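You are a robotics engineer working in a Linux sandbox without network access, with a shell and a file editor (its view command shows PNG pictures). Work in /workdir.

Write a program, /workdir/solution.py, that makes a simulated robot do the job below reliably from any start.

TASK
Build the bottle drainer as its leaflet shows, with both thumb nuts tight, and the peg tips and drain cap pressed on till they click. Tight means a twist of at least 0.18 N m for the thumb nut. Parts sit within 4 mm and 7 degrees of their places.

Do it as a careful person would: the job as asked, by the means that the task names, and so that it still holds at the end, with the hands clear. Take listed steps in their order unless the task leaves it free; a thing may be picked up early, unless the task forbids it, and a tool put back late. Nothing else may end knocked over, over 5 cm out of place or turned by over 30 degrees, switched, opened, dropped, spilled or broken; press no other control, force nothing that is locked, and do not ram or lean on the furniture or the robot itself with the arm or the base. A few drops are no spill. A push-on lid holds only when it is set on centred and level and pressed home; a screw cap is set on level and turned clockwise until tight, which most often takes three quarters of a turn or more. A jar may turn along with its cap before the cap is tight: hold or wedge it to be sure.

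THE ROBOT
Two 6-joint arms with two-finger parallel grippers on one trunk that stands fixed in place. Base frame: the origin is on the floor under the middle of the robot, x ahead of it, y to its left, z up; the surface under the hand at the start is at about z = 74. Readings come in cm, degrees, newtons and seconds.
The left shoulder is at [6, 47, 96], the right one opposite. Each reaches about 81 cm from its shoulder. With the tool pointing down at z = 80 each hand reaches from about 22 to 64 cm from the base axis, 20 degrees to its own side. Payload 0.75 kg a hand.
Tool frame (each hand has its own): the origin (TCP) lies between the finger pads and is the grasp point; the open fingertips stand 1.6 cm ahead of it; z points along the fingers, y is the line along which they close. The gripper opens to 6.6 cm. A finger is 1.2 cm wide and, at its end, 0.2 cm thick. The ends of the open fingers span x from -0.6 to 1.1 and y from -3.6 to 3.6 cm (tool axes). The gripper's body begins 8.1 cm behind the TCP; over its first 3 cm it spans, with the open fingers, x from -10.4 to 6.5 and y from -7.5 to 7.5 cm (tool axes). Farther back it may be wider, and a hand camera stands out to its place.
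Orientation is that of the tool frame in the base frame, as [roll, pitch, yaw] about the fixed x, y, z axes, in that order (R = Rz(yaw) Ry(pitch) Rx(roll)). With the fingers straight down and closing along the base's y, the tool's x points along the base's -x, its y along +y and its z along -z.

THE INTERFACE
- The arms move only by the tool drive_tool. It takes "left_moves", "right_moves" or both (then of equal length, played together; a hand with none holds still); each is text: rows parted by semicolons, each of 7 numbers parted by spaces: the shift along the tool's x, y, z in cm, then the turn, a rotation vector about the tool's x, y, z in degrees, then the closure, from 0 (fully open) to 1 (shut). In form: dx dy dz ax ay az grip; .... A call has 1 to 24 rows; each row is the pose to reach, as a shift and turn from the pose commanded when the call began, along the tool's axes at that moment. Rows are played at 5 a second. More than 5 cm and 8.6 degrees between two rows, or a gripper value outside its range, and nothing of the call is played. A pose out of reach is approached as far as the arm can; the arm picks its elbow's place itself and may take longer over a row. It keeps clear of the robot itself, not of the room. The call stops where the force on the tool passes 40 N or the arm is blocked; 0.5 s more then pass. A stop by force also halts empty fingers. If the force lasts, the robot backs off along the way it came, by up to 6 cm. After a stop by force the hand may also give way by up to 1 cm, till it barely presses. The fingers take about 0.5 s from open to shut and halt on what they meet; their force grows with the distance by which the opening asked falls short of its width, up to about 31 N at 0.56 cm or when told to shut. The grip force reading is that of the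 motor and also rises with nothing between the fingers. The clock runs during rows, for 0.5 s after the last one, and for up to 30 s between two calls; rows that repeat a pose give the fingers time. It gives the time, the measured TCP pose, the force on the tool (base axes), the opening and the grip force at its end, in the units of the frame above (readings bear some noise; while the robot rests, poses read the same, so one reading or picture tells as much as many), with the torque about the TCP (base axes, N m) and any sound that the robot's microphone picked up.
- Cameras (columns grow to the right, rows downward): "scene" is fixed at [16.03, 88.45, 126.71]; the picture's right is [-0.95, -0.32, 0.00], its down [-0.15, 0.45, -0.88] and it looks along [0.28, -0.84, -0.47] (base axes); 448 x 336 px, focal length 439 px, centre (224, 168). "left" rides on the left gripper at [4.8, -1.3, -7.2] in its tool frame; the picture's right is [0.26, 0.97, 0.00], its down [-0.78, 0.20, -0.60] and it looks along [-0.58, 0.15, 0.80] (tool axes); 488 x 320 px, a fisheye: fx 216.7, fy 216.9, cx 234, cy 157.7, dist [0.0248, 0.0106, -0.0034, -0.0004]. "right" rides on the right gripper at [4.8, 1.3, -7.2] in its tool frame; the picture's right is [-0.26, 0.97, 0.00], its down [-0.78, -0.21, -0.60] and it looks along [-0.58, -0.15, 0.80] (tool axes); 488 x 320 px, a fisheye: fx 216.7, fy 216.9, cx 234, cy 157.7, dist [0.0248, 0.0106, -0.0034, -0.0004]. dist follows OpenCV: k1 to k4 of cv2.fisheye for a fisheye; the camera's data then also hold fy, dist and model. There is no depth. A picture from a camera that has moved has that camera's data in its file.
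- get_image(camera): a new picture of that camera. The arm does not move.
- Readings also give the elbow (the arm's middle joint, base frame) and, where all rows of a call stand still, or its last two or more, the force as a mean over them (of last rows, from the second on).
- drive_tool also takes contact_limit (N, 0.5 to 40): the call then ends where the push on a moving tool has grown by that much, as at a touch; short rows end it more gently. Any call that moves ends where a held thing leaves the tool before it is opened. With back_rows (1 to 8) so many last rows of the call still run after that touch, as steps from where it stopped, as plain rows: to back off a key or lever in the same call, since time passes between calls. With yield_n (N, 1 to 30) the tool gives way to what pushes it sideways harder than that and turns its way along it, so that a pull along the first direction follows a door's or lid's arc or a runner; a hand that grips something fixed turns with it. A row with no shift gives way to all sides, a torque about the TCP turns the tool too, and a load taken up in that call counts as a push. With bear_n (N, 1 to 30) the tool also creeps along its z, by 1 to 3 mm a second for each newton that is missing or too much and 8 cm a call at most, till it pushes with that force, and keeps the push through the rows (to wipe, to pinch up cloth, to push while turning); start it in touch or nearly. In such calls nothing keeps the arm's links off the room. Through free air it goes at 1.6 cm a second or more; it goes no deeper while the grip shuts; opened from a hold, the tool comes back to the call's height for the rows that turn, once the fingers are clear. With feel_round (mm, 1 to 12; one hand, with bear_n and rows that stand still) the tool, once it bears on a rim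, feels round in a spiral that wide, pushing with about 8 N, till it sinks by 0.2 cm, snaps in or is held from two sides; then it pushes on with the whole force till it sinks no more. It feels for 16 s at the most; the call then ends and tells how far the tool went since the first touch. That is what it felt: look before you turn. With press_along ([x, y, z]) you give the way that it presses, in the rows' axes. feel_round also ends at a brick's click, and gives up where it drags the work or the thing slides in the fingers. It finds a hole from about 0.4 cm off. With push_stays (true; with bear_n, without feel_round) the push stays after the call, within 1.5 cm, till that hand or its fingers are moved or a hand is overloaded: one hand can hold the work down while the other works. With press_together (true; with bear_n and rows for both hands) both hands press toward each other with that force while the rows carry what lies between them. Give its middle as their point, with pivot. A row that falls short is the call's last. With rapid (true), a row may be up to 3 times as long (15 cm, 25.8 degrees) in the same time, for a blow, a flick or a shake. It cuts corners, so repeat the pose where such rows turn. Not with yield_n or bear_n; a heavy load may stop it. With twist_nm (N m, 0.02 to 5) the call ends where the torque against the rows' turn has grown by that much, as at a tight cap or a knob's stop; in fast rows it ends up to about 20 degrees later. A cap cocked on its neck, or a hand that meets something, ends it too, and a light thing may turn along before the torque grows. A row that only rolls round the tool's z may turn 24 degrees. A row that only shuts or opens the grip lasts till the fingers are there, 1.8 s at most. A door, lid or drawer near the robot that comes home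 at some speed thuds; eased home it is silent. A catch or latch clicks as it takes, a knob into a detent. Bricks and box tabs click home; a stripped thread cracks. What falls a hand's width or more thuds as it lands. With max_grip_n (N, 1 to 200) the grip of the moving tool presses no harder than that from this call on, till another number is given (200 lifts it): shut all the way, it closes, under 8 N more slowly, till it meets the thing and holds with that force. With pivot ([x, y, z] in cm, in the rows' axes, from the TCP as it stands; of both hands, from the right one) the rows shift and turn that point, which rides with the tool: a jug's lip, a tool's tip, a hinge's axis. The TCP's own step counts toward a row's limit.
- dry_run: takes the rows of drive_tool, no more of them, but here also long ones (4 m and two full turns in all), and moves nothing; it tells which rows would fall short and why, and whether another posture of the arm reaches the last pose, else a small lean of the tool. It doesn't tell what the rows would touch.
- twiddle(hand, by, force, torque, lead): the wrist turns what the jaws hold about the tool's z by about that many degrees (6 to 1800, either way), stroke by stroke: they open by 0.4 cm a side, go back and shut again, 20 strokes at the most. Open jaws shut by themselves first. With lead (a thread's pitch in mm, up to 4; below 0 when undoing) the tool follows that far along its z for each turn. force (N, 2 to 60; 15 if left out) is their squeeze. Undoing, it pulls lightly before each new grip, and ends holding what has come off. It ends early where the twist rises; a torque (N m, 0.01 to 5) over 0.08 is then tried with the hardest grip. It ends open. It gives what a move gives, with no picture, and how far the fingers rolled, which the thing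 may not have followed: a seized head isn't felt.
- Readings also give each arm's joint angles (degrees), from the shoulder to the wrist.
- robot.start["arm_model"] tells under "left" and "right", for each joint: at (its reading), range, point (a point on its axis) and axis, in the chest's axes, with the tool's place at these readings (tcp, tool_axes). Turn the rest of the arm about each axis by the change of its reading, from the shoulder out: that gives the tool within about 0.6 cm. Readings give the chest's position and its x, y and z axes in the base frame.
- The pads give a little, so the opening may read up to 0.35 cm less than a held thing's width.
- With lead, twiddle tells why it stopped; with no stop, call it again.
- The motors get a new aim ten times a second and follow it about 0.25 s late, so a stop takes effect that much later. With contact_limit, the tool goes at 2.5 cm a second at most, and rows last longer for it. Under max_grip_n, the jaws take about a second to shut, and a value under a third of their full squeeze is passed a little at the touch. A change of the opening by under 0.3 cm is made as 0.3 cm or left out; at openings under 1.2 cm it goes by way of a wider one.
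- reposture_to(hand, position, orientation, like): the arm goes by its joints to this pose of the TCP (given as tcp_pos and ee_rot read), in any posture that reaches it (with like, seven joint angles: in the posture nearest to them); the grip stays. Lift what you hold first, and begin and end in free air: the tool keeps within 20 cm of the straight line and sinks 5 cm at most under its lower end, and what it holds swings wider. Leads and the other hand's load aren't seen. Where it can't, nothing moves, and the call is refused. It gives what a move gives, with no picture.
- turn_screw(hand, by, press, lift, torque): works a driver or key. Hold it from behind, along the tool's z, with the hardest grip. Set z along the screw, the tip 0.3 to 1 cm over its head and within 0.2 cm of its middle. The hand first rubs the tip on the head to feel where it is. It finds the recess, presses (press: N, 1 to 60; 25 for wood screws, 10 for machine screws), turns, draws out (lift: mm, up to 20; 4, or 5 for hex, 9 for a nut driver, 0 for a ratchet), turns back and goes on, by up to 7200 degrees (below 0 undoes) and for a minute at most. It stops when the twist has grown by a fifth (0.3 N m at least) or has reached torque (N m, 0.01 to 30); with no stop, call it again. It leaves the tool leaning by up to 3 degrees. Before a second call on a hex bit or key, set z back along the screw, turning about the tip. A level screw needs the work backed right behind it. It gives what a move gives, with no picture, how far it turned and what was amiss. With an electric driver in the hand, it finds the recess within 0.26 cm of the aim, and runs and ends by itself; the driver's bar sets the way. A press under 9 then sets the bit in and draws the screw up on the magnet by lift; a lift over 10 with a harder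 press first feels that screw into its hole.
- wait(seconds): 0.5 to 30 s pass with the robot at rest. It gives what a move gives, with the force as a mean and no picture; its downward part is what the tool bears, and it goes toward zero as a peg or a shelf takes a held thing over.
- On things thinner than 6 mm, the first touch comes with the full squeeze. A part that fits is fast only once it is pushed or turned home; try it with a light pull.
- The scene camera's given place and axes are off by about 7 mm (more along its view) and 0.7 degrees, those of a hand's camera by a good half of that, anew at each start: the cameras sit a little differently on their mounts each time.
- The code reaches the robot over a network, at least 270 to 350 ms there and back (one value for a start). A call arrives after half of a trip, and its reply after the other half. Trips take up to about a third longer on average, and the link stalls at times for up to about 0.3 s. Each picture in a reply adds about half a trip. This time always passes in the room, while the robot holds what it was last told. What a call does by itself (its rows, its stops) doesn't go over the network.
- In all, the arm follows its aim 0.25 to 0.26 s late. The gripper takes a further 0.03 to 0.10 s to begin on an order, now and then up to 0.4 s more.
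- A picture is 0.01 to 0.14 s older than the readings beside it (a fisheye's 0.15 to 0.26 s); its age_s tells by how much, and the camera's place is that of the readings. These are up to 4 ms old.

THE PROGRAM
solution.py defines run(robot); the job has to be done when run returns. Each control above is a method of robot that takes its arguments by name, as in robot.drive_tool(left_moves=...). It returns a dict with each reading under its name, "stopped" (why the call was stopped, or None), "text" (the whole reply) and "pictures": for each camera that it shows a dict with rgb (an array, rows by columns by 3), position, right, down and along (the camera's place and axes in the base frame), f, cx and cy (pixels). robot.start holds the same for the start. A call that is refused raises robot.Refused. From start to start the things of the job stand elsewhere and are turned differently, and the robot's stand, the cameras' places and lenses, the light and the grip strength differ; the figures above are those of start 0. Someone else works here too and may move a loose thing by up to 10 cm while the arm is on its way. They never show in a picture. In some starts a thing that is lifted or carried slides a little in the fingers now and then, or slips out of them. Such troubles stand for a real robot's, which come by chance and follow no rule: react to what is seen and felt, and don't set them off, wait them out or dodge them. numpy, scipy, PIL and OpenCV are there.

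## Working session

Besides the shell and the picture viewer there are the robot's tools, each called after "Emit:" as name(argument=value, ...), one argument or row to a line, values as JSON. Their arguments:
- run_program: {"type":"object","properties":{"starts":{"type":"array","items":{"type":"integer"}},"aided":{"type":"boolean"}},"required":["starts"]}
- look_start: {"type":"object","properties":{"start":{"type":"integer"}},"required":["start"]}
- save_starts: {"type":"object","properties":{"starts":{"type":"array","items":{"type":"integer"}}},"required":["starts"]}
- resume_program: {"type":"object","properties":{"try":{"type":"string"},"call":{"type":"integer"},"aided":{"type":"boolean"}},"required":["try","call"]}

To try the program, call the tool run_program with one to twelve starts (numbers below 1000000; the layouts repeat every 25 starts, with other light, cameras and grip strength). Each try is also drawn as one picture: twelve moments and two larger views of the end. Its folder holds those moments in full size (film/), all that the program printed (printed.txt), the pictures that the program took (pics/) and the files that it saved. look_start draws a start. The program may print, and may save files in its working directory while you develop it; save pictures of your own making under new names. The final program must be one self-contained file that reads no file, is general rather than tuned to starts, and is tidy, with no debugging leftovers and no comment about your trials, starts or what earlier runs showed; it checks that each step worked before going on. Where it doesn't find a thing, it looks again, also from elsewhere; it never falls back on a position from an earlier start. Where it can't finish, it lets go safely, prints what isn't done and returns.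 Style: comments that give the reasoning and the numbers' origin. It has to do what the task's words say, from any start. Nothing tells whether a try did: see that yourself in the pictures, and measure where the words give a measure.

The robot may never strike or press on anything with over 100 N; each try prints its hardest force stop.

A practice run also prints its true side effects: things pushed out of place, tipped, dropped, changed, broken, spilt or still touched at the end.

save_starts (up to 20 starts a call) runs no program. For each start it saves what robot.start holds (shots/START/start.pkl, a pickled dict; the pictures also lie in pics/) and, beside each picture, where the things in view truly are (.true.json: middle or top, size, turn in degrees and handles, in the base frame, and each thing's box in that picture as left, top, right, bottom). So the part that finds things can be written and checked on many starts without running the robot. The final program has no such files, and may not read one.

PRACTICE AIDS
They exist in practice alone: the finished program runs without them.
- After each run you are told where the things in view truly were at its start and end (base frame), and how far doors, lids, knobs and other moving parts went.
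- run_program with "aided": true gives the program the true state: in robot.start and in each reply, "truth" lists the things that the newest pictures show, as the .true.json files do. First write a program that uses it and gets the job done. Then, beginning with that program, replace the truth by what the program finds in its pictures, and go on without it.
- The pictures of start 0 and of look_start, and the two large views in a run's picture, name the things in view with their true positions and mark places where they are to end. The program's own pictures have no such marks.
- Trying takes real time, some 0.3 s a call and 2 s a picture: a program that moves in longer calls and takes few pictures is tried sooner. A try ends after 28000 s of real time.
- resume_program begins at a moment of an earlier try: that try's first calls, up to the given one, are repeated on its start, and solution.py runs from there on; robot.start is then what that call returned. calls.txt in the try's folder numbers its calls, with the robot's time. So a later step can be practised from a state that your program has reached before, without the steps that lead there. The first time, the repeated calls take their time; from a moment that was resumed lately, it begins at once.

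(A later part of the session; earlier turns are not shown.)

```bash
cd /workdir; cat src/c_base.py src/d_shapes.py src/e_parts.py
```

```text
# ---------------------------------------------------------------- pictures

class Picture:
    """A picture from a hand's fisheye camera, with the camera's pose as well as it is known."""

    def __init__(self, arm):
        data = arm.robot.get_image(camera=arm.side)['pictures'][arm.side]
        self.arm, self.q, self.width = arm, arm.q, arm.width
        self.rgb = np.ascontiguousarray(data['rgb'], np.uint8)
        self.focal = np.array([data['f'], data.get('fy', data['f'])])
        self.centre = np.array([data['cx'], data['cy']])
        self.lens = np.r_[data['dist'][::-1], 1]
        self.camera = arm.tool() @ arm.eye()
        self.free = self.other_arm = None  # which pixels show the room, and the other arm's shape at the time
        self.sighting, self.share = None, 0  # the base as fitted in this picture, and the share of its edges met

    def project(self, points):
        """Pixels for points in the camera's frame."""
        off = norm(points[..., :2]) + 1e-12
        angle = np.minimum(np.arctan2(off, points[..., 2]), 1.6)
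        return self.centre + self.focal * points[..., :2] * (angle * np.polyval(self.lens, angle ** 2) / off)[..., None]

    def pixels(self, points):
        return self.project(apply(inv(self.camera), points))

    def rays(self, pixels):
        """Unit directions in the camera's frame."""
        v = (pixels - self.centre) / self.focal
        angles = np.linspace(0, 1.6, 400)
        angle = np.interp(norm(v), angles * np.polyval(self.lens, angles ** 2), angles)[..., None]
        return np.concatenate([unit(v) * np.sin(angle), np.cos(angle)], -1)

    def brightness(self, blur):
        """Log brightness, so that an edge counts alike in light and shade; blue counts little, as the mat is blue."""
        return cv2.GaussianBlur(np.log(self.rgb.astype(np.float32) @ np.float32([0.45, 0.45, 0.1]) + 25), (0, 0), blur)


def sample(image, pixels):
    """An image's values at pixels of any array shape; zero outside."""
    flat_pixels = pixels.reshape(-1, 2).astype(np.float32)
    count = len(flat_pixels)
    padded = np.resize(flat_pixels, (count // 1024 + 1, 1024, 2))  # remap takes only short rows
    values = cv2.remap(image, padded, None, cv2.INTER_LINEAR)
    return values.reshape((-1,) + image.shape[2:])[:count].reshape(pixels.shape[:-1] + image.shape[2:])


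# ---------------------------------------------------------------- the base
# Its frame lies on the table under its middle: x towards the box's end, y towards the posts' side. The
# sizes were measured in close pictures. For each kind of socket: places, top, outer and inner half size.
HOOP_SOCKETS = [(-13.48 + 3.393 * k, y) for k in range(4) for y in (1.25, -6.24)], 2.64, 0.72, 0.28
PEG_SOCKETS = [(x, y) for y in (0.5, -5.99) for x in (1.19, 6.18)], 3.44, 1.075, 0.585
SPOUT = [(12.17, -7.19)], 2.55, 0.68, 0.32
POST_SOCKETS = [(-11.98, 7.39), (11.98, 7.39)], 4.3, (1.14, 1.14), (0.6, 0.6)
SEAT = [(12.165, -0.505)], 2.265, (3.06, 4.06), (2.65, 3.65)
RIM = [(0, 0)], 1.775, (16, 10), (15.525, 9.525)
FLOOR = 1.0  # of the tray and of every socket


def base_edges():
    """Points on the edges of the base's top faces: place, direction, and the way to the bright top face."""
    edges = []
    for places, top, outer, inner in (HOOP_SOCKETS, PEG_SOCKETS, POST_SOCKETS, SEAT, RIM):
        for x, y in places:
            for size, side in ((outer, -1), (inner, 1)):
                if np.isscalar(size):
                    frames = turn('z', np.linspace(0, 360, int(15 * outer), endpoint=False)) @ shift(size * EX)
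                else:
                    frames = np.concatenate([
                        turn('z', 90 * k) @ shift(out, np.linspace(0.3 - half, half - 0.3, int(2.4 * half) + 2), 0)
                        for k, (out, half) in enumerate([size, size[::-1]] * 2)])
                edges.append(np.stack([frames[:, :3, 3] + (x, y, top), frames[:, :3, 1], side * frames[:, :3, 0]], 1))
    return np.concatenate(edges)


BASE_EDGES = base_edges()


def project_edges(picture, T, edges):
    """Pixels, directions and normals of edge points whose frame lies at T from the camera."""
    at = picture.project(apply(T, edges[:, 0]))
    along = unit(picture.project(apply(T, edges[:, 0] + 0.01 * edges[:, 1])) - at)
    across = picture.project(apply(T, edges[:, 0] + 0.01 * edges[:, 2])) - at
    normal = along[:, ::-1] * (-1, 1)
    return at, along, normal * np.sign((normal * across).sum(1))[:, None]


def slopes(image, at, along, normal, reach):
    """The image's change per pixel along each normal, every half pixel, and the offsets that go with it."""
    offsets = np.arange(-np.ceil(reach) - 1, np.ceil(reach) + 1.1, 0.5)
    line = at[:, None] + offsets[:, None] * normal[:, None]
    profile = sum(sample(image, line + k * along[:, None]) for k in (-1, 0, 1)) / 3
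    return profile[:, 2:] - profile[:, :-2], offsets[1:-1]


def peaks(slope, offsets):
    """Each slope where it is a peak, else zero, and its offset refined by a parabola."""
    a, b, c = slope[:, :-2], slope[:, 1:-1], slope[:, 2:]
    is_peak = (b >= a) & (b > c) & (b > 0)
    return b * is_peak, offsets[1:-1] + is_peak * 0.25 * (a - c) / np.minimum(a - 2 * b + c, -1e-9)


NUDGES = pose(np.eye(6) * 1e-3)


def fit_base(picture, T, spreads, hidden=None):
    """Refine the base's pose T from the camera on its edges, sought within ever smaller spreads (pixels).

    Gives the pose, the share of edge points met (-1 if too few are in view), and the information matrix for
    a small pose before T.
    """
    eye = inv(T)[:3, 3]
    seen = sample(picture.free, picture.project(apply(T, BASE_EDGES[:, 0]))) > 0.99
    if hidden is not None:
        seen[seen] = ~hidden(BASE_EDGES[seen, 0] + 0.05 * EZ, eye)
    edges = BASE_EDGES[seen]
    if len(edges) < 100:
        return T, -1, np.zeros((6, 6))
    for spread in spreads:
        at, along, normal = project_edges(picture, T, edges)
        height, place = peaks(*slopes(picture.brightness(max(0.6, spread / 3)), at, along, normal, 2.5 * spread))
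        best = np.arange(len(at)), (np.sqrt(height) * np.exp(-0.5 * (place / (1.5 * spread)) ** 2)).argmax(1)
        free = sample(picture.free, at) > 0.99
        weight, miss = free * (height[best] > 0.015) * np.minimum(height[best] / 0.08, 1), place[best]
        J = ((picture.project(apply(NUDGES @ T, edges[:, 0])) - at) * normal).sum(-1).T / 1e-3
        step = np.zeros(6)
        for _ in range(5):
            robust = weight / (1 + ((miss - J @ step) / (0.6 * spread)) ** 2)
            information = J.T @ (J * robust[:, None])
            step = np.linalg.solve(information + np.eye(6), J.T @ (robust * miss))
        T = pose(step) @ T
    return T, (weight * (abs(miss - J @ step) < 0.8)).sum() / max(free.sum(), 100), information


def match_base(picture, T, reach, yaws, rises):
    """Likely poses of the base within reach (cm) of T, best first: its edges are matched in a plan view."""
    x, y = np.mgrid[-3 * (reach + 20):3 * (reach + 20) + 1, -3 * (reach + 20):3 * (reach + 20) + 1] / 3
    pixels = picture.project(apply(T, np.dstack([x, y, 0 * x + 2])))
    view, free = sample(picture.brightness(1), pixels), sample(picture.free, pixels) > 0.99
    slope = np.dstack([cv2.Sobel(view, -1, 0, 1), cv2.Sobel(view, -1, 1, 0)]) * free[..., None] / 8
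    slope /= norm(slope)[..., None] + 0.05
    eye, matches = inv(T)[:3, 3], []
    for yaw, rise in zip(*grid(yaws, rises)):
        guess = shift(0, 0, rise) @ turn('z', yaw)
        ray = apply(guess, BASE_EDGES[:, 0]) - eye
        cell = np.rint((eye[:2] + ray[:, :2] * (2 - eye[2]) / ray[:, 2:] + 20) * 3).astype(int)
        template = np.zeros((121, 121, 2), np.float32)
        np.add.at(template, tuple(np.clip(cell, 0, 120).T), BASE_EDGES[:, 2] @ guess[:2, :3].T)
        _, score, _, (j, i) = cv2.minMaxLoc(cv2.matchTemplate(slope, template, cv2.TM_CCORR))
        matches.append((score, T @ shift(i / 3 - reach, j / 3 - reach, 0) @ guess))
    return [guess for _, guess in sorted(matches, key=lambda match: -match[0])]


def best_base(picture, guesses, hidden=None):
    """The best fit of the base from rough guesses."""
    best = max((fit_base(picture, guess, (5, 5, 3, 3, 2, 1.5, 1), hidden) for guess in guesses), key=lambda f: f[1])
    return fit_base(picture, best[0], (2, 1, 0.8), hidden)


def seek_base(picture, T, hidden=None):
    """Fit the base through a camera that may be several cm and degrees off."""
    return best_base(picture, match_base(picture, T, 6, np.arange(-6, 7, 2), np.arange(-3, 4))[:6], hidden)


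def chase_base(picture, T, hidden=None):
    """Fit the base where somebody may have pushed it, up to 10 cm from T."""
    return best_base(picture, match_base(picture, T, 12, np.arange(-45, 46, 3), [0])[:3], hidden)


def spot_base(picture):
    """Fit the base anywhere before the robot, turned any way."""
    guesses = match_base(picture, inv(picture.camera) @ flat(50, 0), 28, np.arange(0, 360, 4), [0])[:4]
    return max((seek_base(picture, guess) for guess in guesses), key=lambda f: f[1])


# ---------------------------------------------------------------- calibration
# The hands truly lie "2 to 6 degrees" and the cameras some millimetres off their readings. Each picture of
# the base tells where the camera really was, and from these the errors of joints, mounts and shoulders follow.
ERROR_SIZES = np.repeat([4, 4, 0.45, 0.5, 0.35, 0.3], 3)
MODEL_NOISE = np.repeat([0.03, 0.1], 3)  # what this model leaves unexplained in a camera's pose


def calibrate(arms, sightings, stands):
    """Fit the arms' errors and the base's stands (x, y, yaw) to sightings: (arm, q, stand, pose, weights)."""
    which = np.array([arms.index(sighting[0]) for sighting in sightings])
    q, stand, seen, weights = map(np.array, list(zip(*sightings))[1:])
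    columns = np.c_[18 * which[:, None] + np.arange(18), 36 + 3 * stand[:, None] + np.arange(3)]

    def misses(own):
        cameras = np.empty(own.shape[:-1] + (4, 4))
        for k, arm in enumerate(arms):
            if (its := which == k).any():
                cameras[:, its] = arm.tool(q[its], own[:, its, :18]) @ arm.eye(own[:, its, :18])
        miss = six(inv(cameras) @ flat(*np.moveaxis(own[..., 18:], -1, 0)) @ inv(seen))
        return np.einsum('nij,mnj->nim', weights, miss)

    x = np.concatenate([arm.errors for arm in arms] + list(stands))
    prior = np.r_[np.tile(ERROR_SIZES, 2) ** -2.0, np.zeros(len(x) - 36)]
    for _ in range(4):
        nudged = misses(x[columns] + 1e-3 * np.eye(22, 21)[:, None])
        miss = nudged[..., -1]
        J = (nudged[..., :-1] - miss[..., None]) / 1e-3 @ np.eye(len(x))[columns]
        trust = np.ones(len(miss))
        for _ in range(8):  # a sighting that disagrees with the rest is a false fit and fades out
            trusted = (J * trust[:, None, None]).reshape(-1, len(x)).T
            step = -np.linalg.solve(trusted @ J.reshape(-1, len(x)) + np.diag(prior + 1e-6),
                                    trusted @ miss.ravel() + prior * x)
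            trust = 1 / (1 + (norm(miss + J @ step) / 5) ** 2)
        x = x + step
        if abs(step).max() < 0.2:
            break
    arms[0].errors, arms[1].errors, stands[:] = x[:18], x[18:36], list(x[36:].reshape(-1, 3))


def sighting_weights(information):
    """Weights for a sighting; neighbouring edge points err together, so each counts as 1.5 pixels unsure."""
    covariance = inv(information / 1.5 ** 2 + 1e-2 * np.eye(6)) + np.diag(MODEL_NOISE ** 2)
    return np.linalg.cholesky(inv(covariance)).T
# ---------------------------------------------------------------- shapes

def block(half_x, half_y, low, high, at=np.eye(4)):
    return at @ shift(0, 0, (low + high) / 2), (half_x, half_y, (high - low) / 2), False


def rod(radius, low, high, at=np.eye(4)):
    return at @ shift(0, 0, (low + high) / 2), (radius, radius, (high - low) / 2), True


class Solid:
    """A union of blocks and rods, each given by its pose, its half sizes and whether it is round."""

    def __init__(self, pieces):
        self.pieces = list(pieces)
        self.frames, self.halves, self.round = map(np.array, zip(*self.pieces))
        self.back = inv(self.frames)

    def at(self, T):
        """The pieces, moved to a pose."""
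        return [(T @ frame, half, is_round) for frame, half, is_round in self.pieces]

    def balls(self, least):
        """Balls (x, y, z, radius) that fill the pieces, none with a radius under least."""
        balls = []
        for frame, half in zip(self.frames, self.halves):
            radius = max(half.min(), least)
            spans = [np.linspace(-h, h, int(h / radius * 1.3 + 1.7)) if h > 0.25 * radius else [0] for h in half - radius]
            balls += [(*centre, radius) for centre in apply(frame, np.stack(grid(*spans), -1))]
        return np.array(balls)

    def distance(self, points, far=4.0, radii=0.0):
        """Distance of points or balls from the surface, below zero inside; anything beyond far is given as far."""
        shape, points = points.shape[:-1], points.reshape(-1, 3)
        nearest, radii = np.full(len(points), far), np.broadcast_to(radii, shape).ravel()
        x, y, low = points[:, 0].copy(), points[:, 1].copy(), points[:, 2] - radii
        for frame, back, half, is_round in zip(self.frames, self.back, self.halves, self.round):
            mid, reach = frame[:3, 3], abs(frame[:3, :3]) @ half + far
            near = np.flatnonzero(low < mid[2] + reach[2])
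            near = near[np.maximum(abs(x[near] - mid[0]) - reach[0], abs(y[near] - mid[1]) - reach[1]) < radii[near]]
            if len(near):
                local = abs(apply(back, points[near]))
                out = np.c_[norm(local[:, :2]), local[:, 2]] - half[1:] if is_round else local - half
                gap = norm(np.maximum(out, 0)) + np.minimum(out.max(1), 0) - radii[near]
                nearest[near] = np.minimum(nearest[near], gap)
        return nearest.reshape(shape)

    def hides(self, points, eye, margin=0.0):
        """Whether the solid, swollen by a margin, lies between each point and the eye."""
        start = apply(self.back, points)
        ray = apply(self.back, np.atleast_2d(eye)) - start + 1e-9
        half = self.halves[:, None] + margin
        middle, span = -start / ray, abs(half / ray)
        s, r = start[self.round, :, :2], ray[self.round, :, :2]
        closest = -(s * r).sum(-1) / (r * r).sum(-1)
        depth = half[self.round, :, 0] ** 2 - ((s + closest[..., None] * r) ** 2).sum(-1)
        middle[self.round, :, :2] = closest[..., None]
        span[self.round, :, :2] = (np.sign(depth) * np.sqrt(abs(depth)) / norm(r))[..., None]
        return (np.maximum((middle - span).max(-1), 0) < np.minimum((middle + span).min(-1), 1)).any(0)

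    def edges(self, eye, step):
        """Visible edge points, step apart (place, direction, way out), and which of them lie on the outline."""
        found = []
        for frame, back, half, is_round in zip(self.frames, self.back, self.halves, self.round):
            view = apply(back, eye)
            lines = []
            if is_round:
                ring = turn('z', np.linspace(0, 360, max(int(6.3 * half[0] / step), 8), endpoint=False))
                out, along = ring[:, :3, 0], ring[:, :3, 1]
                lines += [(half[0] * out + end * half[2] * EZ, along, out + end * EZ) for end in (-1, 1)]
                if norm(view[:2]) > half[0]:
                    graze = np.degrees(np.arccos(half[0] / norm(view[:2])))
                    for out in turn('z', heading(view) + np.array([-graze, graze]))[:, :3, 0]:
                        lines.append((half[0] * out + steps(half[2], step)[:, None] * EZ, EZ, out))
            else:
                for k, along in enumerate(np.eye(3)):
                    for a, b in zip(*grid((-1, 1), (-1, 1))):
                        out = np.roll([0, a, b], k)
                        lines.append((half * out + steps(half[k], step)[:, None] * along, along, out))
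            edges = np.concatenate([np.stack(np.broadcast_arrays(*line), 1) for line in lines]) @ frame[:3, :3].T
            edges[:, 0] += frame[:3, 3]
            found.append(edges)
        edges = np.concatenate(found)
        edges = edges[~self.hides(edges[:, 0] + 0.01 * edges[:, 2], eye)]
        sight = unit(edges[:, 0] - eye)
        beside = unit(np.cross(sight, edges[:, 1]))
        edges[:, 2] = beside * np.sign((beside * edges[:, 2]).sum(1))[:, None]
        beside = edges[:, 0] + 0.03 * edges[:, 2]
        return edges, ~self.hides(beside + 40 * unit(beside - eye), eye)


def steps(half, step):
    """Evenly spread places between -half and half, about step apart and clear of the ends."""
    count = max(round(2 * half / step), 2)
    return (np.arange(count) * 2 + 1 - count) * half / count


# A finger, in sections from its tip back: z, half its width, and its inner and outer face beyond the opening.
FINGER = np.array([[1.7, 0.7, 0, 0.3], [-2, 1.8, 0.2, 1.9], [-5.5, 3.1, 0.5, 2.8], [-8, 2.1, 0.6, 3.0]])


def free_pixels(picture):
    """1 where the picture shows the room, 0 on the camera's own fingers and outside the lens's circle."""
    free = cv2.circle(np.zeros(picture.rgb.shape[:2], np.uint8), picture.centre.astype(int), 245, 1, -1)
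    for side in (-1, 1):
        corners = [(x, side * (picture.width / 2 + y), z) for z, half, *faces in FINGER
                   for x in (-half, half) for y in faces]
        outline = cv2.convexHull(np.int32(picture.project(apply(inv(picture.arm.eye()), corners))))
        cv2.fillConvexPoly(free, outline, 0)
    return cv2.erode(free, np.ones((7, 7)), borderValue=0).astype(np.float32)
# ---------------------------------------------------------------- the parts
# Each part's frame lies in the middle of its foot, z up as it is fitted. Sizes were measured in close pictures.

class Kind:
    """A kind of thing: its colour, its shape, and the turn about z after which it looks the same (0: any)."""

    def __init__(self, name, colour, period, pieces):
        self.name, self.colour, self.period, self.solid = name, colour, period, Solid(pieces)
        self.balls = self.solid.balls(0.5)
        self.height = (self.solid.frames[:, 2, 3] + (abs(self.solid.frames[:, 2, :3]) * self.solid.halves).sum(1)).max()


ALONG_X = turn('y', 90)
BASE = Kind('base', None, 360, [block(16, 10, 0, FLOOR)]
            + [rod(outer - 0.04, 0, top, shift(*xy, 0)) for places, top, outer, _ in (HOOP_SOCKETS, PEG_SOCKETS, SPOUT)
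               for xy in places]
            + [block(1.1, 1.1, 0, POST_SOCKETS[1], shift(*xy, 0)) for xy in POST_SOCKETS[0]]
            + [block(0.18, outer[1 - k % 2], 0, top, shift(*places[0], 0) @ turn('z', 90 * k)
                     @ shift(outer[k % 2] - 0.22, 0, 0)) for places, top, outer, _ in (SEAT, RIM) for k in range(4)])
CAP = Kind('drain cap', 'red', 0, [rod(1.2, 0, 1.8)])
POST = Kind('square post', 'metal', 90, [block(0.6, 0.6, 0, 15), rod(0.3, 15, 17)])
BAR = Kind('cross bar', 'green', 180, [block(12, 0.7, 0, 1)] + [rod(1.1, 0, 1, shift(x, 0, 0)) for x in (-12, 12)])
NUT = Kind('thumb nut', 'dark', 0, [rod(1.4, 0.45, 1.45), rod(0.8, 0, 0.45), rod(0.31, 1.45, 1.46)])
BOX = Kind('cutlery box', 'blue', 180, [block(2.6, 3.6, 0, 0.3)]
           + [block(0.15, 3.6, 0, 7.2, shift(x, 0, 0)) for x in (-2.45, 2.45)]
           + [block(2.6, 0.15, 0, 7.2, shift(0, y, 0)) for y in (-3.45, 3.45)])
DIVIDER = Kind('divider', 'orange', 180, [block(0.2, 3.2, 0, 8.2), block(0.2, 2.4, 8.2, 9)])
HOOP = Kind('saucer hoop', 'metal', 180, [rod(0.6, -1.5, 1.5, shift(0, 0, 8.5) @ ALONG_X),
                                          rod(0.3, -2.3, 2.3, shift(0, 0, 8.5) @ ALONG_X)]
            + [rod(0.3, 0, 7.0, shift(x, 0, 0)) for x in (-3.75, 3.75)]
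            + [rod(0.3, -0.45, 0.45, shift(side * 2.25, 0, 7.0) @ turn('y', side * bend) @ shift(0, 0, 1.5) @ ALONG_X)
               for side in (-1, 1) for bend in (15, 45, 75)])
PEG = Kind('bottle peg', 'green', 0, [rod(0.6, 0, 11.5), rod(0.4, 11.5, 12.9)])
TIP = Kind('peg tip', 'yellow', 0, [rod(0.95, 0, 2.2)])
MAT = Kind('mat', 'mat', 180, [block(19, 38, -0.1, 0)])
RACK = Kind('rack', 'wood', 180, [block(5.5, 8.4, 0, 2.4)])
STAND = Kind('stand', 'wood', 180, [block(2.7, 3.2, 0, 2.4)])
```

```bash
cd /workdir; cat src/f_see.py src/g_scene.py
```

```text
# ---------------------------------------------------------------- seeing parts

def ramp(x, low, high):
    return np.clip((x - low) / (high - low), 0, 1)


def likeness(rgb, colour):
    """How much pixels look like a colour, 0 to 1. The ramps lie between the parts' and their surroundings' tints."""
    top = rgb.max(-1) + np.float32(4)
    r, g, b = np.moveaxis(rgb / top[..., None], -1, 0)
    return {
        'yellow': lambda: ramp(np.minimum(r, g) - b, 0.31, 0.42) * ramp(g, 0.6, 0.7),
        'green': lambda: ramp(g - r, 0.02, 0.13) * ramp(g - b, 0.1, 0.2),
        'blue': lambda: ramp(b - r, 0.17, 0.28) * ramp(b - g, 0.03, 0.1),
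        'orange': lambda: ramp(r - b, 0.56, 0.66) * ramp(r - g, 0.25, 0.33) * ramp(g - b, 0.1, 0.18),
        'red': lambda: ramp(r - g, 0.38, 0.52) * ramp(g - b, 0.22, 0.14),
        'wood': lambda: ramp(r - b, 0.18, 0.3) * ramp(r - b, 0.68, 0.58) * ramp(r - g, 0.04, 0.12),
        'mat': lambda: ramp(r - b, 0.1, 0.02) * ramp(g - r, 0.25, 0.15),
        'paper': lambda: ramp(top, 110, 150) * ramp(b, 0.62, 0.72) * ramp(g, 0.8, 0.88),
        'dark': lambda: ramp(top, 230, 180) * ramp(np.minimum(np.minimum(r, g), b), 0.45, 0.6),  # it may gleam
        'metal': lambda: ramp(np.minimum(np.minimum(r, g), b), 0.2, 0.35),
    }[colour]()


def edge_evidence(picture, kind, T, moves, cover, slip):
    """What a picture offers for each visible edge point of a thing at T.

    Gives the point's shift in pixels under each of the small moves and under a slip of the whole picture, the
    offsets and weights of the edges near it, and whether it lies on the outline.
    """
    seen = inv(picture.camera) @ T
    edges, outline = kind.solid.edges(inv(seen)[:3, 3], norm(apply(seen, kind.solid.frames[0, :3, 3])) / 70)
    keep = sample(picture.free, picture.project(apply(seen, edges[:, 0]))) > 0.99
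    for solid in (cover, picture.other_arm and Solid(picture.other_arm)):
        if solid:
            keep &= ~solid.hides(apply(T, edges[:, 0] + 0.1 * edges[:, 2]), picture.camera[:3, 3])
    if keep.sum() < 6:
        return None
    edges, outline = edges[keep], outline[keep]
    at, along, normal = project_edges(picture, seen, edges)
    J = np.c_[((picture.pixels(apply(moves @ T, edges[:, 0])) - at) * normal).sum(-1).T / 1e-3, slip * normal]
    image = cv2.GaussianBlur(picture.rgb.astype(np.float32), (0, 0), 0.5)
    slope, offsets = slopes(image, at, along, normal, min(2.5 * norm(J).max() + 1, 45))
    height, place = peaks(norm(slope), offsets)
    inside, outside = (at[:, None] + (place + k)[..., None] * normal[:, None] for k in (-1.3, 1.8))
    free = (sample(picture.free, inside) > 0.99) & (sample(picture.free, outside) > 0.99)
    inside, outside = sample(image, inside), sample(image, outside)
    own, beyond = likeness(inside, kind.colour), likeness(outside, kind.colour)
    fits = own * np.where(outline[:, None], 1 - (0.6 if kind.colour not in ('dark', 'metal') else 0) * beyond, beyond)
    weight = ramp(height / (norm(inside + outside) / 2 + 40), 0.012, 0.06) * fits * free
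    best = np.argsort(-weight * np.exp(-0.5 * (place / (2 * norm(J)[:, None] + 1)) ** 2), axis=1)[:, :6]
    return J, np.take_along_axis(place, best, 1), np.take_along_axis(weight, best, 1), outline


DRAWS = np.random.default_rng(0).standard_normal((1200, 6))


def fit_thing(kind, T, pictures, sizes, pivot=None, cover=None, slip=1.0):
    """Fit a thing's pose to its edges. It may be off T by sizes (3 shifts, 3 turns) in the frame pivot.

    Gives the pose, the share of its outline that was met, and the covariance left of the six numbers.
    """
    pivot = T if pivot is None else pivot
    sizes, riding = np.maximum(sizes, 1e-4), inv(pivot) @ T
    off, doubt, share = np.zeros(6), np.diag(sizes ** 2), 0
    for scale in (1, 0.4, 0.1):
        moves = pivot @ pose(off + 1e-3 * np.diag(sizes * scale)) @ inv(pivot @ pose(off))
        found = [e for p in pictures if (e := edge_evidence(p, kind, T, moves, cover, slip))]
        if not found:
            return T, 0, doubt
        J = np.concatenate([np.c_[e[0][:, :6], np.kron(np.eye(len(found))[k], e[0][:, 6:])]
                            for k, e in enumerate(found)])
        place, weight, outline = (np.concatenate([e[k] for e in found]) for k in (1, 2, 3))
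        home = np.r_[-off / sizes / scale, np.zeros(J.shape[1] - 6)]
        stiff = 3 * np.r_[[scale ** 2] * 6, np.ones(J.shape[1] - 6)]  # neighbouring points err together

        def climb(x, spread):
            for spread in np.geomspace(spread, 0.8, 7):
                met = weight * np.exp(-0.5 * ((place - (J @ x)[:, None]) / spread) ** 2)
                best = np.arange(len(J)), met.argmax(1)
                H = J.T @ (J * met[best][:, None]) / spread ** 2 + np.diag(stiff)
                x = np.linalg.solve(H, J.T @ (met[best] * place[best]) / spread ** 2 + stiff * home)
            return met[best].sum() - 0.5 * stiff @ (x - home) ** 2, x, met[best], H

        spread = np.clip(0.35 * np.median(norm(J)), 1.5, 5)
        starts = np.zeros((1, J.shape[1]))
        if scale > 0.2:  # try many poses on some of the points, and climb from the best of them
            some = slice(None, None, len(J) // 150 + 1)
            misses = np.float32(DRAWS @ J[some, :6].T)[..., None] - np.float32(place[some])
            met = (np.float32(weight[some]) / (1 + (misses / np.float32(spread)) ** 2)).max(-1).mean(-1)
            draws = DRAWS[np.argsort(0.002 * (DRAWS ** 2).sum(1) - met)[:7]]
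            starts = np.r_[starts, np.pad(draws, ((0, 0), (0, J.shape[1] - 6)))]
        _, x, met, H = max((climb(start, spread) for start in starts), key=lambda result: result[0])
        off = off + x[:6] * sizes * scale
        T, share = pivot @ pose(off) @ riding, met[outline].sum() / max(outline.sum(), 12)
        doubt = 3 * inv(H)[:6, :6] * np.outer(sizes, sizes) * scale ** 2
    return T, share, doubt


class PlanView:
    """What several pictures show at one height over a patch of the table, from above: rows x, columns y."""
    CELL = 0.3

    def __init__(self, pictures, middle, half, height):
        self.pictures, self.corner, self.height = pictures, np.asarray(middle[:2]) - half, height
        x, y = np.mgrid[0:2 * half[0]:self.CELL, 0:2 * half[1]:self.CELL] + self.corner[:, None, None]
        self.points = points = np.dstack([x, y, 0 * x + TABLE + height])
        self.rgb, self.seen = [], []
        for picture in pictures:
            pixels = picture.pixels(points)
            steep = unit(points - picture.camera[:3, 3])[..., 2] < -0.5
            self.rgb.append(sample(picture.rgb, pixels))
            self.seen.append((sample(picture.free, pixels) > 0.99) & steep)
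        self.rgb, self.seen = np.array(self.rgb), np.array(self.seen)
        self.count = self.seen.sum(0)

    def votes(self, colour):
        """The share of the pictures that show a colour in each cell.

        A dark nut may gleam as bright as the mat or vanish in a shadow, so for it the black dot of its hole counts.
        """
        if colour == 'dark':
            ring = cv2.circle(np.zeros((9, 9), np.uint8), (4, 4), 4, 1)
            levels = (picture.brightness(0.7) for picture in self.pictures)
            shown = [ramp(sample(cv2.dilate(cv2.erode(level, ring) - level, np.ones((5, 5))), p.pixels(self.points)), 0.08, 0.3)
                     for p, level in zip(self.pictures, levels)]
        else:
            shown = likeness(self.rgb, colour)
        return np.float32((shown * self.seen).sum(0) / (self.count + 0.3))

    def matches(self, colour, solid, yaws, count):
        """The best places, apart from each other, for a solid's section at this height: (score, pose)."""
        reach = int((norm(solid.frames[:, :2, 3]) + norm(solid.halves)).max() / self.CELL) + 5
        x, y = np.mgrid[-reach:reach + 1, -reach:reach + 1] * self.CELL
        votes, scores = np.pad(self.votes(colour), reach, 'edge'), []
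        for yaw in yaws:
            gap = solid.distance(apply(turn('z', -yaw), np.dstack([x, y, 0 * x + self.height])), 2.0)
            inside, around = gap < 0.12, (gap > 0.4) & (gap < 1.3)
            template = np.float32(inside / inside.sum() - around / around.sum())
            scores.append(cv2.matchTemplate(votes, template, cv2.TM_CCORR))
        score, which = np.max(scores, 0), np.argmax(scores, 0)
        cells = np.argwhere((score == ndimage.maximum_filter(score, 11)) & (score > 0.1))
        found = [(score[i, j], flat(*(self.corner + self.CELL * np.array([i, j])), yaws[which[i, j]])) for i, j in cells]
        return sorted(found, key=lambda match: -match[0])[:count]
# ---------------------------------------------------------------- the scene

class Thing:
    """A thing on the table; place is its pose on the base once it is fitted, origin where it was last taken from."""

    def __init__(self, kind, T, holder=None):
        self.kind, self.pose, self.origin, self.holder, self.place = kind, T, T, holder, None

    def middle(self):
        return apply(self.pose, self.kind.height / 2 * EZ)

    def play(self):
        """How far it may be off its known pose: shifted on the table, or leaning in its holder."""
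        return np.array((0.15, 0.15, 0.03, 1.5, 1, 1) if self.holder else (0.3, 0.3, 0.03, 0, 0, 3))


# For each kind that lies about loose: how many the leaflet lists, and the height at which it is looked for.
LOOSE = {BOX: (1, 6), DIVIDER: (1, 6), BAR: (1, 0.8), CAP: (1, 1.3), TIP: (4, 1.3), NUT: (2, 1.4)}
COUNTS = {PEG: 4, POST: 2, HOOP: 4, **{kind: count for kind, (count, _) in LOOSE.items()}}
FLAT_SIZES = np.array([0.4, 0.4, 0.03, 0, 0, 5])


def sure(kind):
    """The share of an outline that must be met. Chance gives up to 0.2, or 0.35 where no colour tells."""
    return {'metal': 0.45, 'wood': 0.15}.get(kind.colour, 0.25)


def nearest(pictures, point, count):
    """The pictures that show a point from nearest."""
    showing = [p for p in pictures if sample(p.free, p.pixels(point)) > 0.99]
    return sorted(showing, key=lambda p: norm(p.camera[:3, 3] - point))[:count]


def has_hole(T, pictures):
    """Whether a nut's black hole shows: in log brightness it lies 0.3 or more under all the top, a shadow 0.02."""
    top, ring = apply(T, NUT.height * EZ), turn('z', np.arange(0, 360, 30))[:, :3, 0]
    levels = [sample(p.brightness(0.5), p.pixels(top + np.array([0.9 * ring, 0.15 * ring]))) for p in nearest(pictures, top, 6)]
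    return np.median([rim.min() - hole.min() for rim, hole in levels] or [0]) > 0.13


class Scene:
    """What stands where. The kit lies on a mat; whatever is beside or behind the mat is kept clear of as a whole."""

    def __init__(self):
        self.base, self.mat, self.leaflet = Thing(BASE, None), None, None
        self.things, self.missing = [self.base], []

    def of(self, kind):
        return [thing for thing in self.things if thing.kind is kind]

    def built(self):
        return [self.base] + [thing for thing in self.things if thing.place is not None]

    def pieces(self, but=()):
        return [piece for thing in self.things if thing not in but and thing.pose is not None
                for piece in thing.kind.solid.at(thing.pose)]

    def room(self):
        """The table, the robot's trunk, and the space kept for other people's things."""
        pieces = [block(200, 200, 0, TABLE), block(15.2, 60, 0, 93)]
        if self.mat is None:  # until the survey is done, all is taken to be as tall as the posts
            return pieces + [block(200, 200, 0, TABLE + 19)]
        depth, width, _ = MAT.solid.halves[0]
        return pieces + [block(40, 30, 0, 10.5, self.mat @ shift(0, side * (width + 36), 0)) for side in (-1, 1)] + [
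            block(20, 30, 0, 24, self.mat @ shift(depth + 11, -width - 35.5, 0)),  # the next kit's tap, far right
            block(20, 30, 0, 34, self.mat @ shift(depth + 25, -width - 28, 0)),  # and its leaflet
            block(40, 30, 0, 20, self.mat @ shift(0, -width - 52, 0)),
            block(10, 100, 0, 60, self.mat @ shift(depth + 30, 0, 0)),
            block(10, 21.7, 0, 36, self.leaflet @ turn('y', 15) @ shift(10, 0, 0))]  # our leaflet leans back

    def move_base(self, T):
        self.base.pose = T
        for thing in self.things:
            if thing.place is not None:
                thing.pose = T @ thing.place

    def mount(self, thing, place):
        thing.place, thing.pose, thing.holder = place, self.base.pose @ place, None

    def fitted(self, kind, place):
        """The parts of a kind that are fitted at a place, over it or under it."""
        return [thing for thing in self.of(kind) if thing.place is not None and norm((thing.place - place)[:2, 3]) < 1]

    def is_free(self, kind, T):
        """Whether a thing at T would stand on or just by the mat, and not inside another."""
        middle = apply(T, min(kind.height / 2, 6) * EZ)
        in_base = (abs(apply(inv(self.base.pose), middle)[:2]) < RIM[2]).all()
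        return ((abs(middle - self.mat[:3, 3])[:2] < MAT.solid.halves[0, :2] + (0 if kind is RACK else (11, 5))).all()
                and not in_base and Solid(self.pieces()).distance(middle) > 0.7
                and Solid(self.room()[1:]).distance(middle) > -0.5)

    def fits(self, kind, guesses, pictures, sizes):
        """Poses of a kind that the pictures bear out near the guesses, best first."""
        cover = Solid(self.pieces())

        def fit(T):
            return fit_thing(kind, T, nearest(pictures, apply(T, 0.7 * kind.height * EZ), 6), sizes, cover=cover)

        fits = sorted(map(fit, guesses), key=lambda fit: -fit[1])
        if kind in (RACK, BOX) and fits and fits[0][1] < 0.55:  # a rectangle also fits crosswise, with one corner right
            step = np.ptp(kind.solid.halves[0, :2])
            fits += map(fit, fits[0][0] @ shift(*grid((-step, step), (-step, step)), 0) @ turn('z', 90))
        return [T for T, share, _ in sorted(fits, key=lambda fit: -fit[1])
                if share > sure(kind) and (kind is not NUT or has_hole(T, pictures))]

    def gather(self, kind, guesses, pictures, sizes, holder=None):
        """Take the best fits of a kind into the scene, until there are as many as the leaflet lists."""
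        for T in self.fits(kind, guesses, pictures, sizes):
            if self.lacks(kind) and self.is_free(kind, T):
                self.things.append(Thing(kind, T, holder))

    def lacks(self, kind):
        return len(self.of(kind)) < COUNTS[kind]

    def review(self, pictures, near):
        """Bring the loose things round a point up to date, and forget those that the pictures do not bear out."""
        for thing in list(self.things):
            if thing.kind in COUNTS and thing.place is None and thing.pose is not None and norm((thing.middle() - near)[:2]) < 14:
                self.things.remove(thing)
                self.missing.append(thing)
        for thing in list(self.missing):
            for T in self.fits(thing.kind, [thing.pose], pictures, thing.play()):
                if self.lacks(thing.kind) and all(t.pose is None or norm((t.pose - T)[:3, 3]) > 1.5 for t in self.of(thing.kind)):
                    thing.pose = T
                    self.missing.remove(thing)
                    self.things.append(thing)

    def survey(self, pictures):
        """Find in the pictures whatever is not yet known."""
        if self.mat is None:
            view = PlanView(pictures, self.base.pose[:2, 3] - (6, 0), (34, 54), 0)
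            self.mat = view.matches('mat', MAT.solid, [0], 1)[0][1]
            self.find_leaflet(pictures)
        views = lru_cache(lambda height: PlanView(pictures, self.mat[:2, 3] + (3, 0), MAT.solid.halves[0, :2] + (9, 7), height))

        def guesses(kind, height, count, solid=None):
            yaws = np.arange(0, kind.period or 1, 3 if kind is BAR else 6)
            found = views(height).matches(kind.colour, solid or kind.solid, yaws, 60)
            return [T for _, T in found if self.is_free(kind, T)][:count]

        if self.lacks(PEG) and len(pegs := np.array([T[:3, 3] for T in guesses(PEG, 6, 4)])) == 4:
            # Pegs and posts stand in 2 x 3 holes, 6 cm apart, so their rack lies one of four ways under the pegs.
            yaws = heading(pegs[0] - pegs.mean(0)) + np.arange(45, 360, 90)
            holes = shift(*grid((-6, 0, 6), (-3, 3))[::-1], 0.4)
            self.find_rack(flat(*pegs.mean(0)[:2], yaws) @ shift(0, 3, 0), pictures,
                           {PEG: (holes[:4], (0.2, 0.2, 0.03, 1.5, 1.5, 0)),
                            POST: (holes[4:], (0.15, 0.15, 0.03, 1.2, 1.2, 2))})
        if self.lacks(HOOP):  # the hoops stand 4.2 cm apart and lean either way
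            self.find_rack(guesses(RACK, 2.3, 6), pictures,
                           {HOOP: (shift(0, 4.2 * np.arange(-1.5, 2), 0.35), (0.15, 0.2, 0.03, 7, 0.5, 1))})
        for kind, (count, height) in LOOSE.items():
            if kind is DIVIDER and self.lacks(kind):  # it leans a little in a slotted stand, half a cm over the table
                self.gather(kind, [T @ shift(0, 0, 0.5) for T in guesses(kind, height, 2)], pictures,
                            FLAT_SIZES + (0, 0, 0, 0.5, 3, 0))
                for divider in self.of(kind):
                    divider.holder = Thing(STAND, flat(*divider.pose[:2, 3], heading(divider.pose[:3, 1]) - 90))
                    self.things.append(divider.holder)
            elif self.lacks(kind):  # seen from many sides, the open box looks filled
                look = {BOX: Solid([block(2.6, 3.6, 0, 7.2)]), NUT: Solid([rod(0.3, 0, 2)])}.get(kind)
                self.gather(kind, guesses(kind, height, count + 3, look), pictures, FLAT_SIZES * (2 if kind is BOX else 1))

    def find_leaflet(self, pictures):
        """The leaflet's foot is the straight line behind the mat across which paper begins most sharply."""
        view = PlanView(pictures, self.mat[:2, 3] + (27, 3), (9, 32), 0)
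        paper, best = view.votes('paper'), 0
        middle = (view.points * paper[..., None]).sum((0, 1)) / (paper.sum() + 1e-9)
        self.leaflet = self.mat @ shift(21, 0, 0)
        for yaw in range(-16, 17):
            T = flat(*middle[:2], yaw)
            strips = np.maximum(2 * apply(inv(T), view.points)[..., 0] + 60, 0).astype(int).ravel()
            rise = np.bincount(strips, np.gradient(paper, axis=0).ravel())
            if rise.max() > best:
                best, self.leaflet = rise.max(), T @ shift(rise.argmax() / 2 - 30, 0, 0)
        # Along that line, its 42 cm lie where most paper and least else is seen.
        behind, along, _ = np.moveaxis(apply(inv(self.leaflet), view.points), -1, 0)
        strip, offsets = (abs(behind - 1.3) < 0.7) & (view.count > 0), np.arange(-10, 10, 0.25)
        scores = (abs(along[strip] - offsets[:, None]) < 21.3) @ (paper[strip] - 0.3)
        self.leaflet = self.leaflet @ shift(0, offsets[scores.argmax()], 0)

    def find_rack(self, guesses, pictures, contents):
        """Wood on wood shows badly, so a rack counts as found only with all that stands in it."""
        known = self.things
        for T in self.fits(RACK, guesses, pictures, 2 * FLAT_SIZES):
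            rack = Thing(RACK, T)
            self.things = known + [rack]
            for kind, (places, sizes) in contents.items():
                self.gather(kind, T @ places, pictures, sizes, rack)
            if not any(map(self.lacks, contents)):
                return
        self.things = known
```

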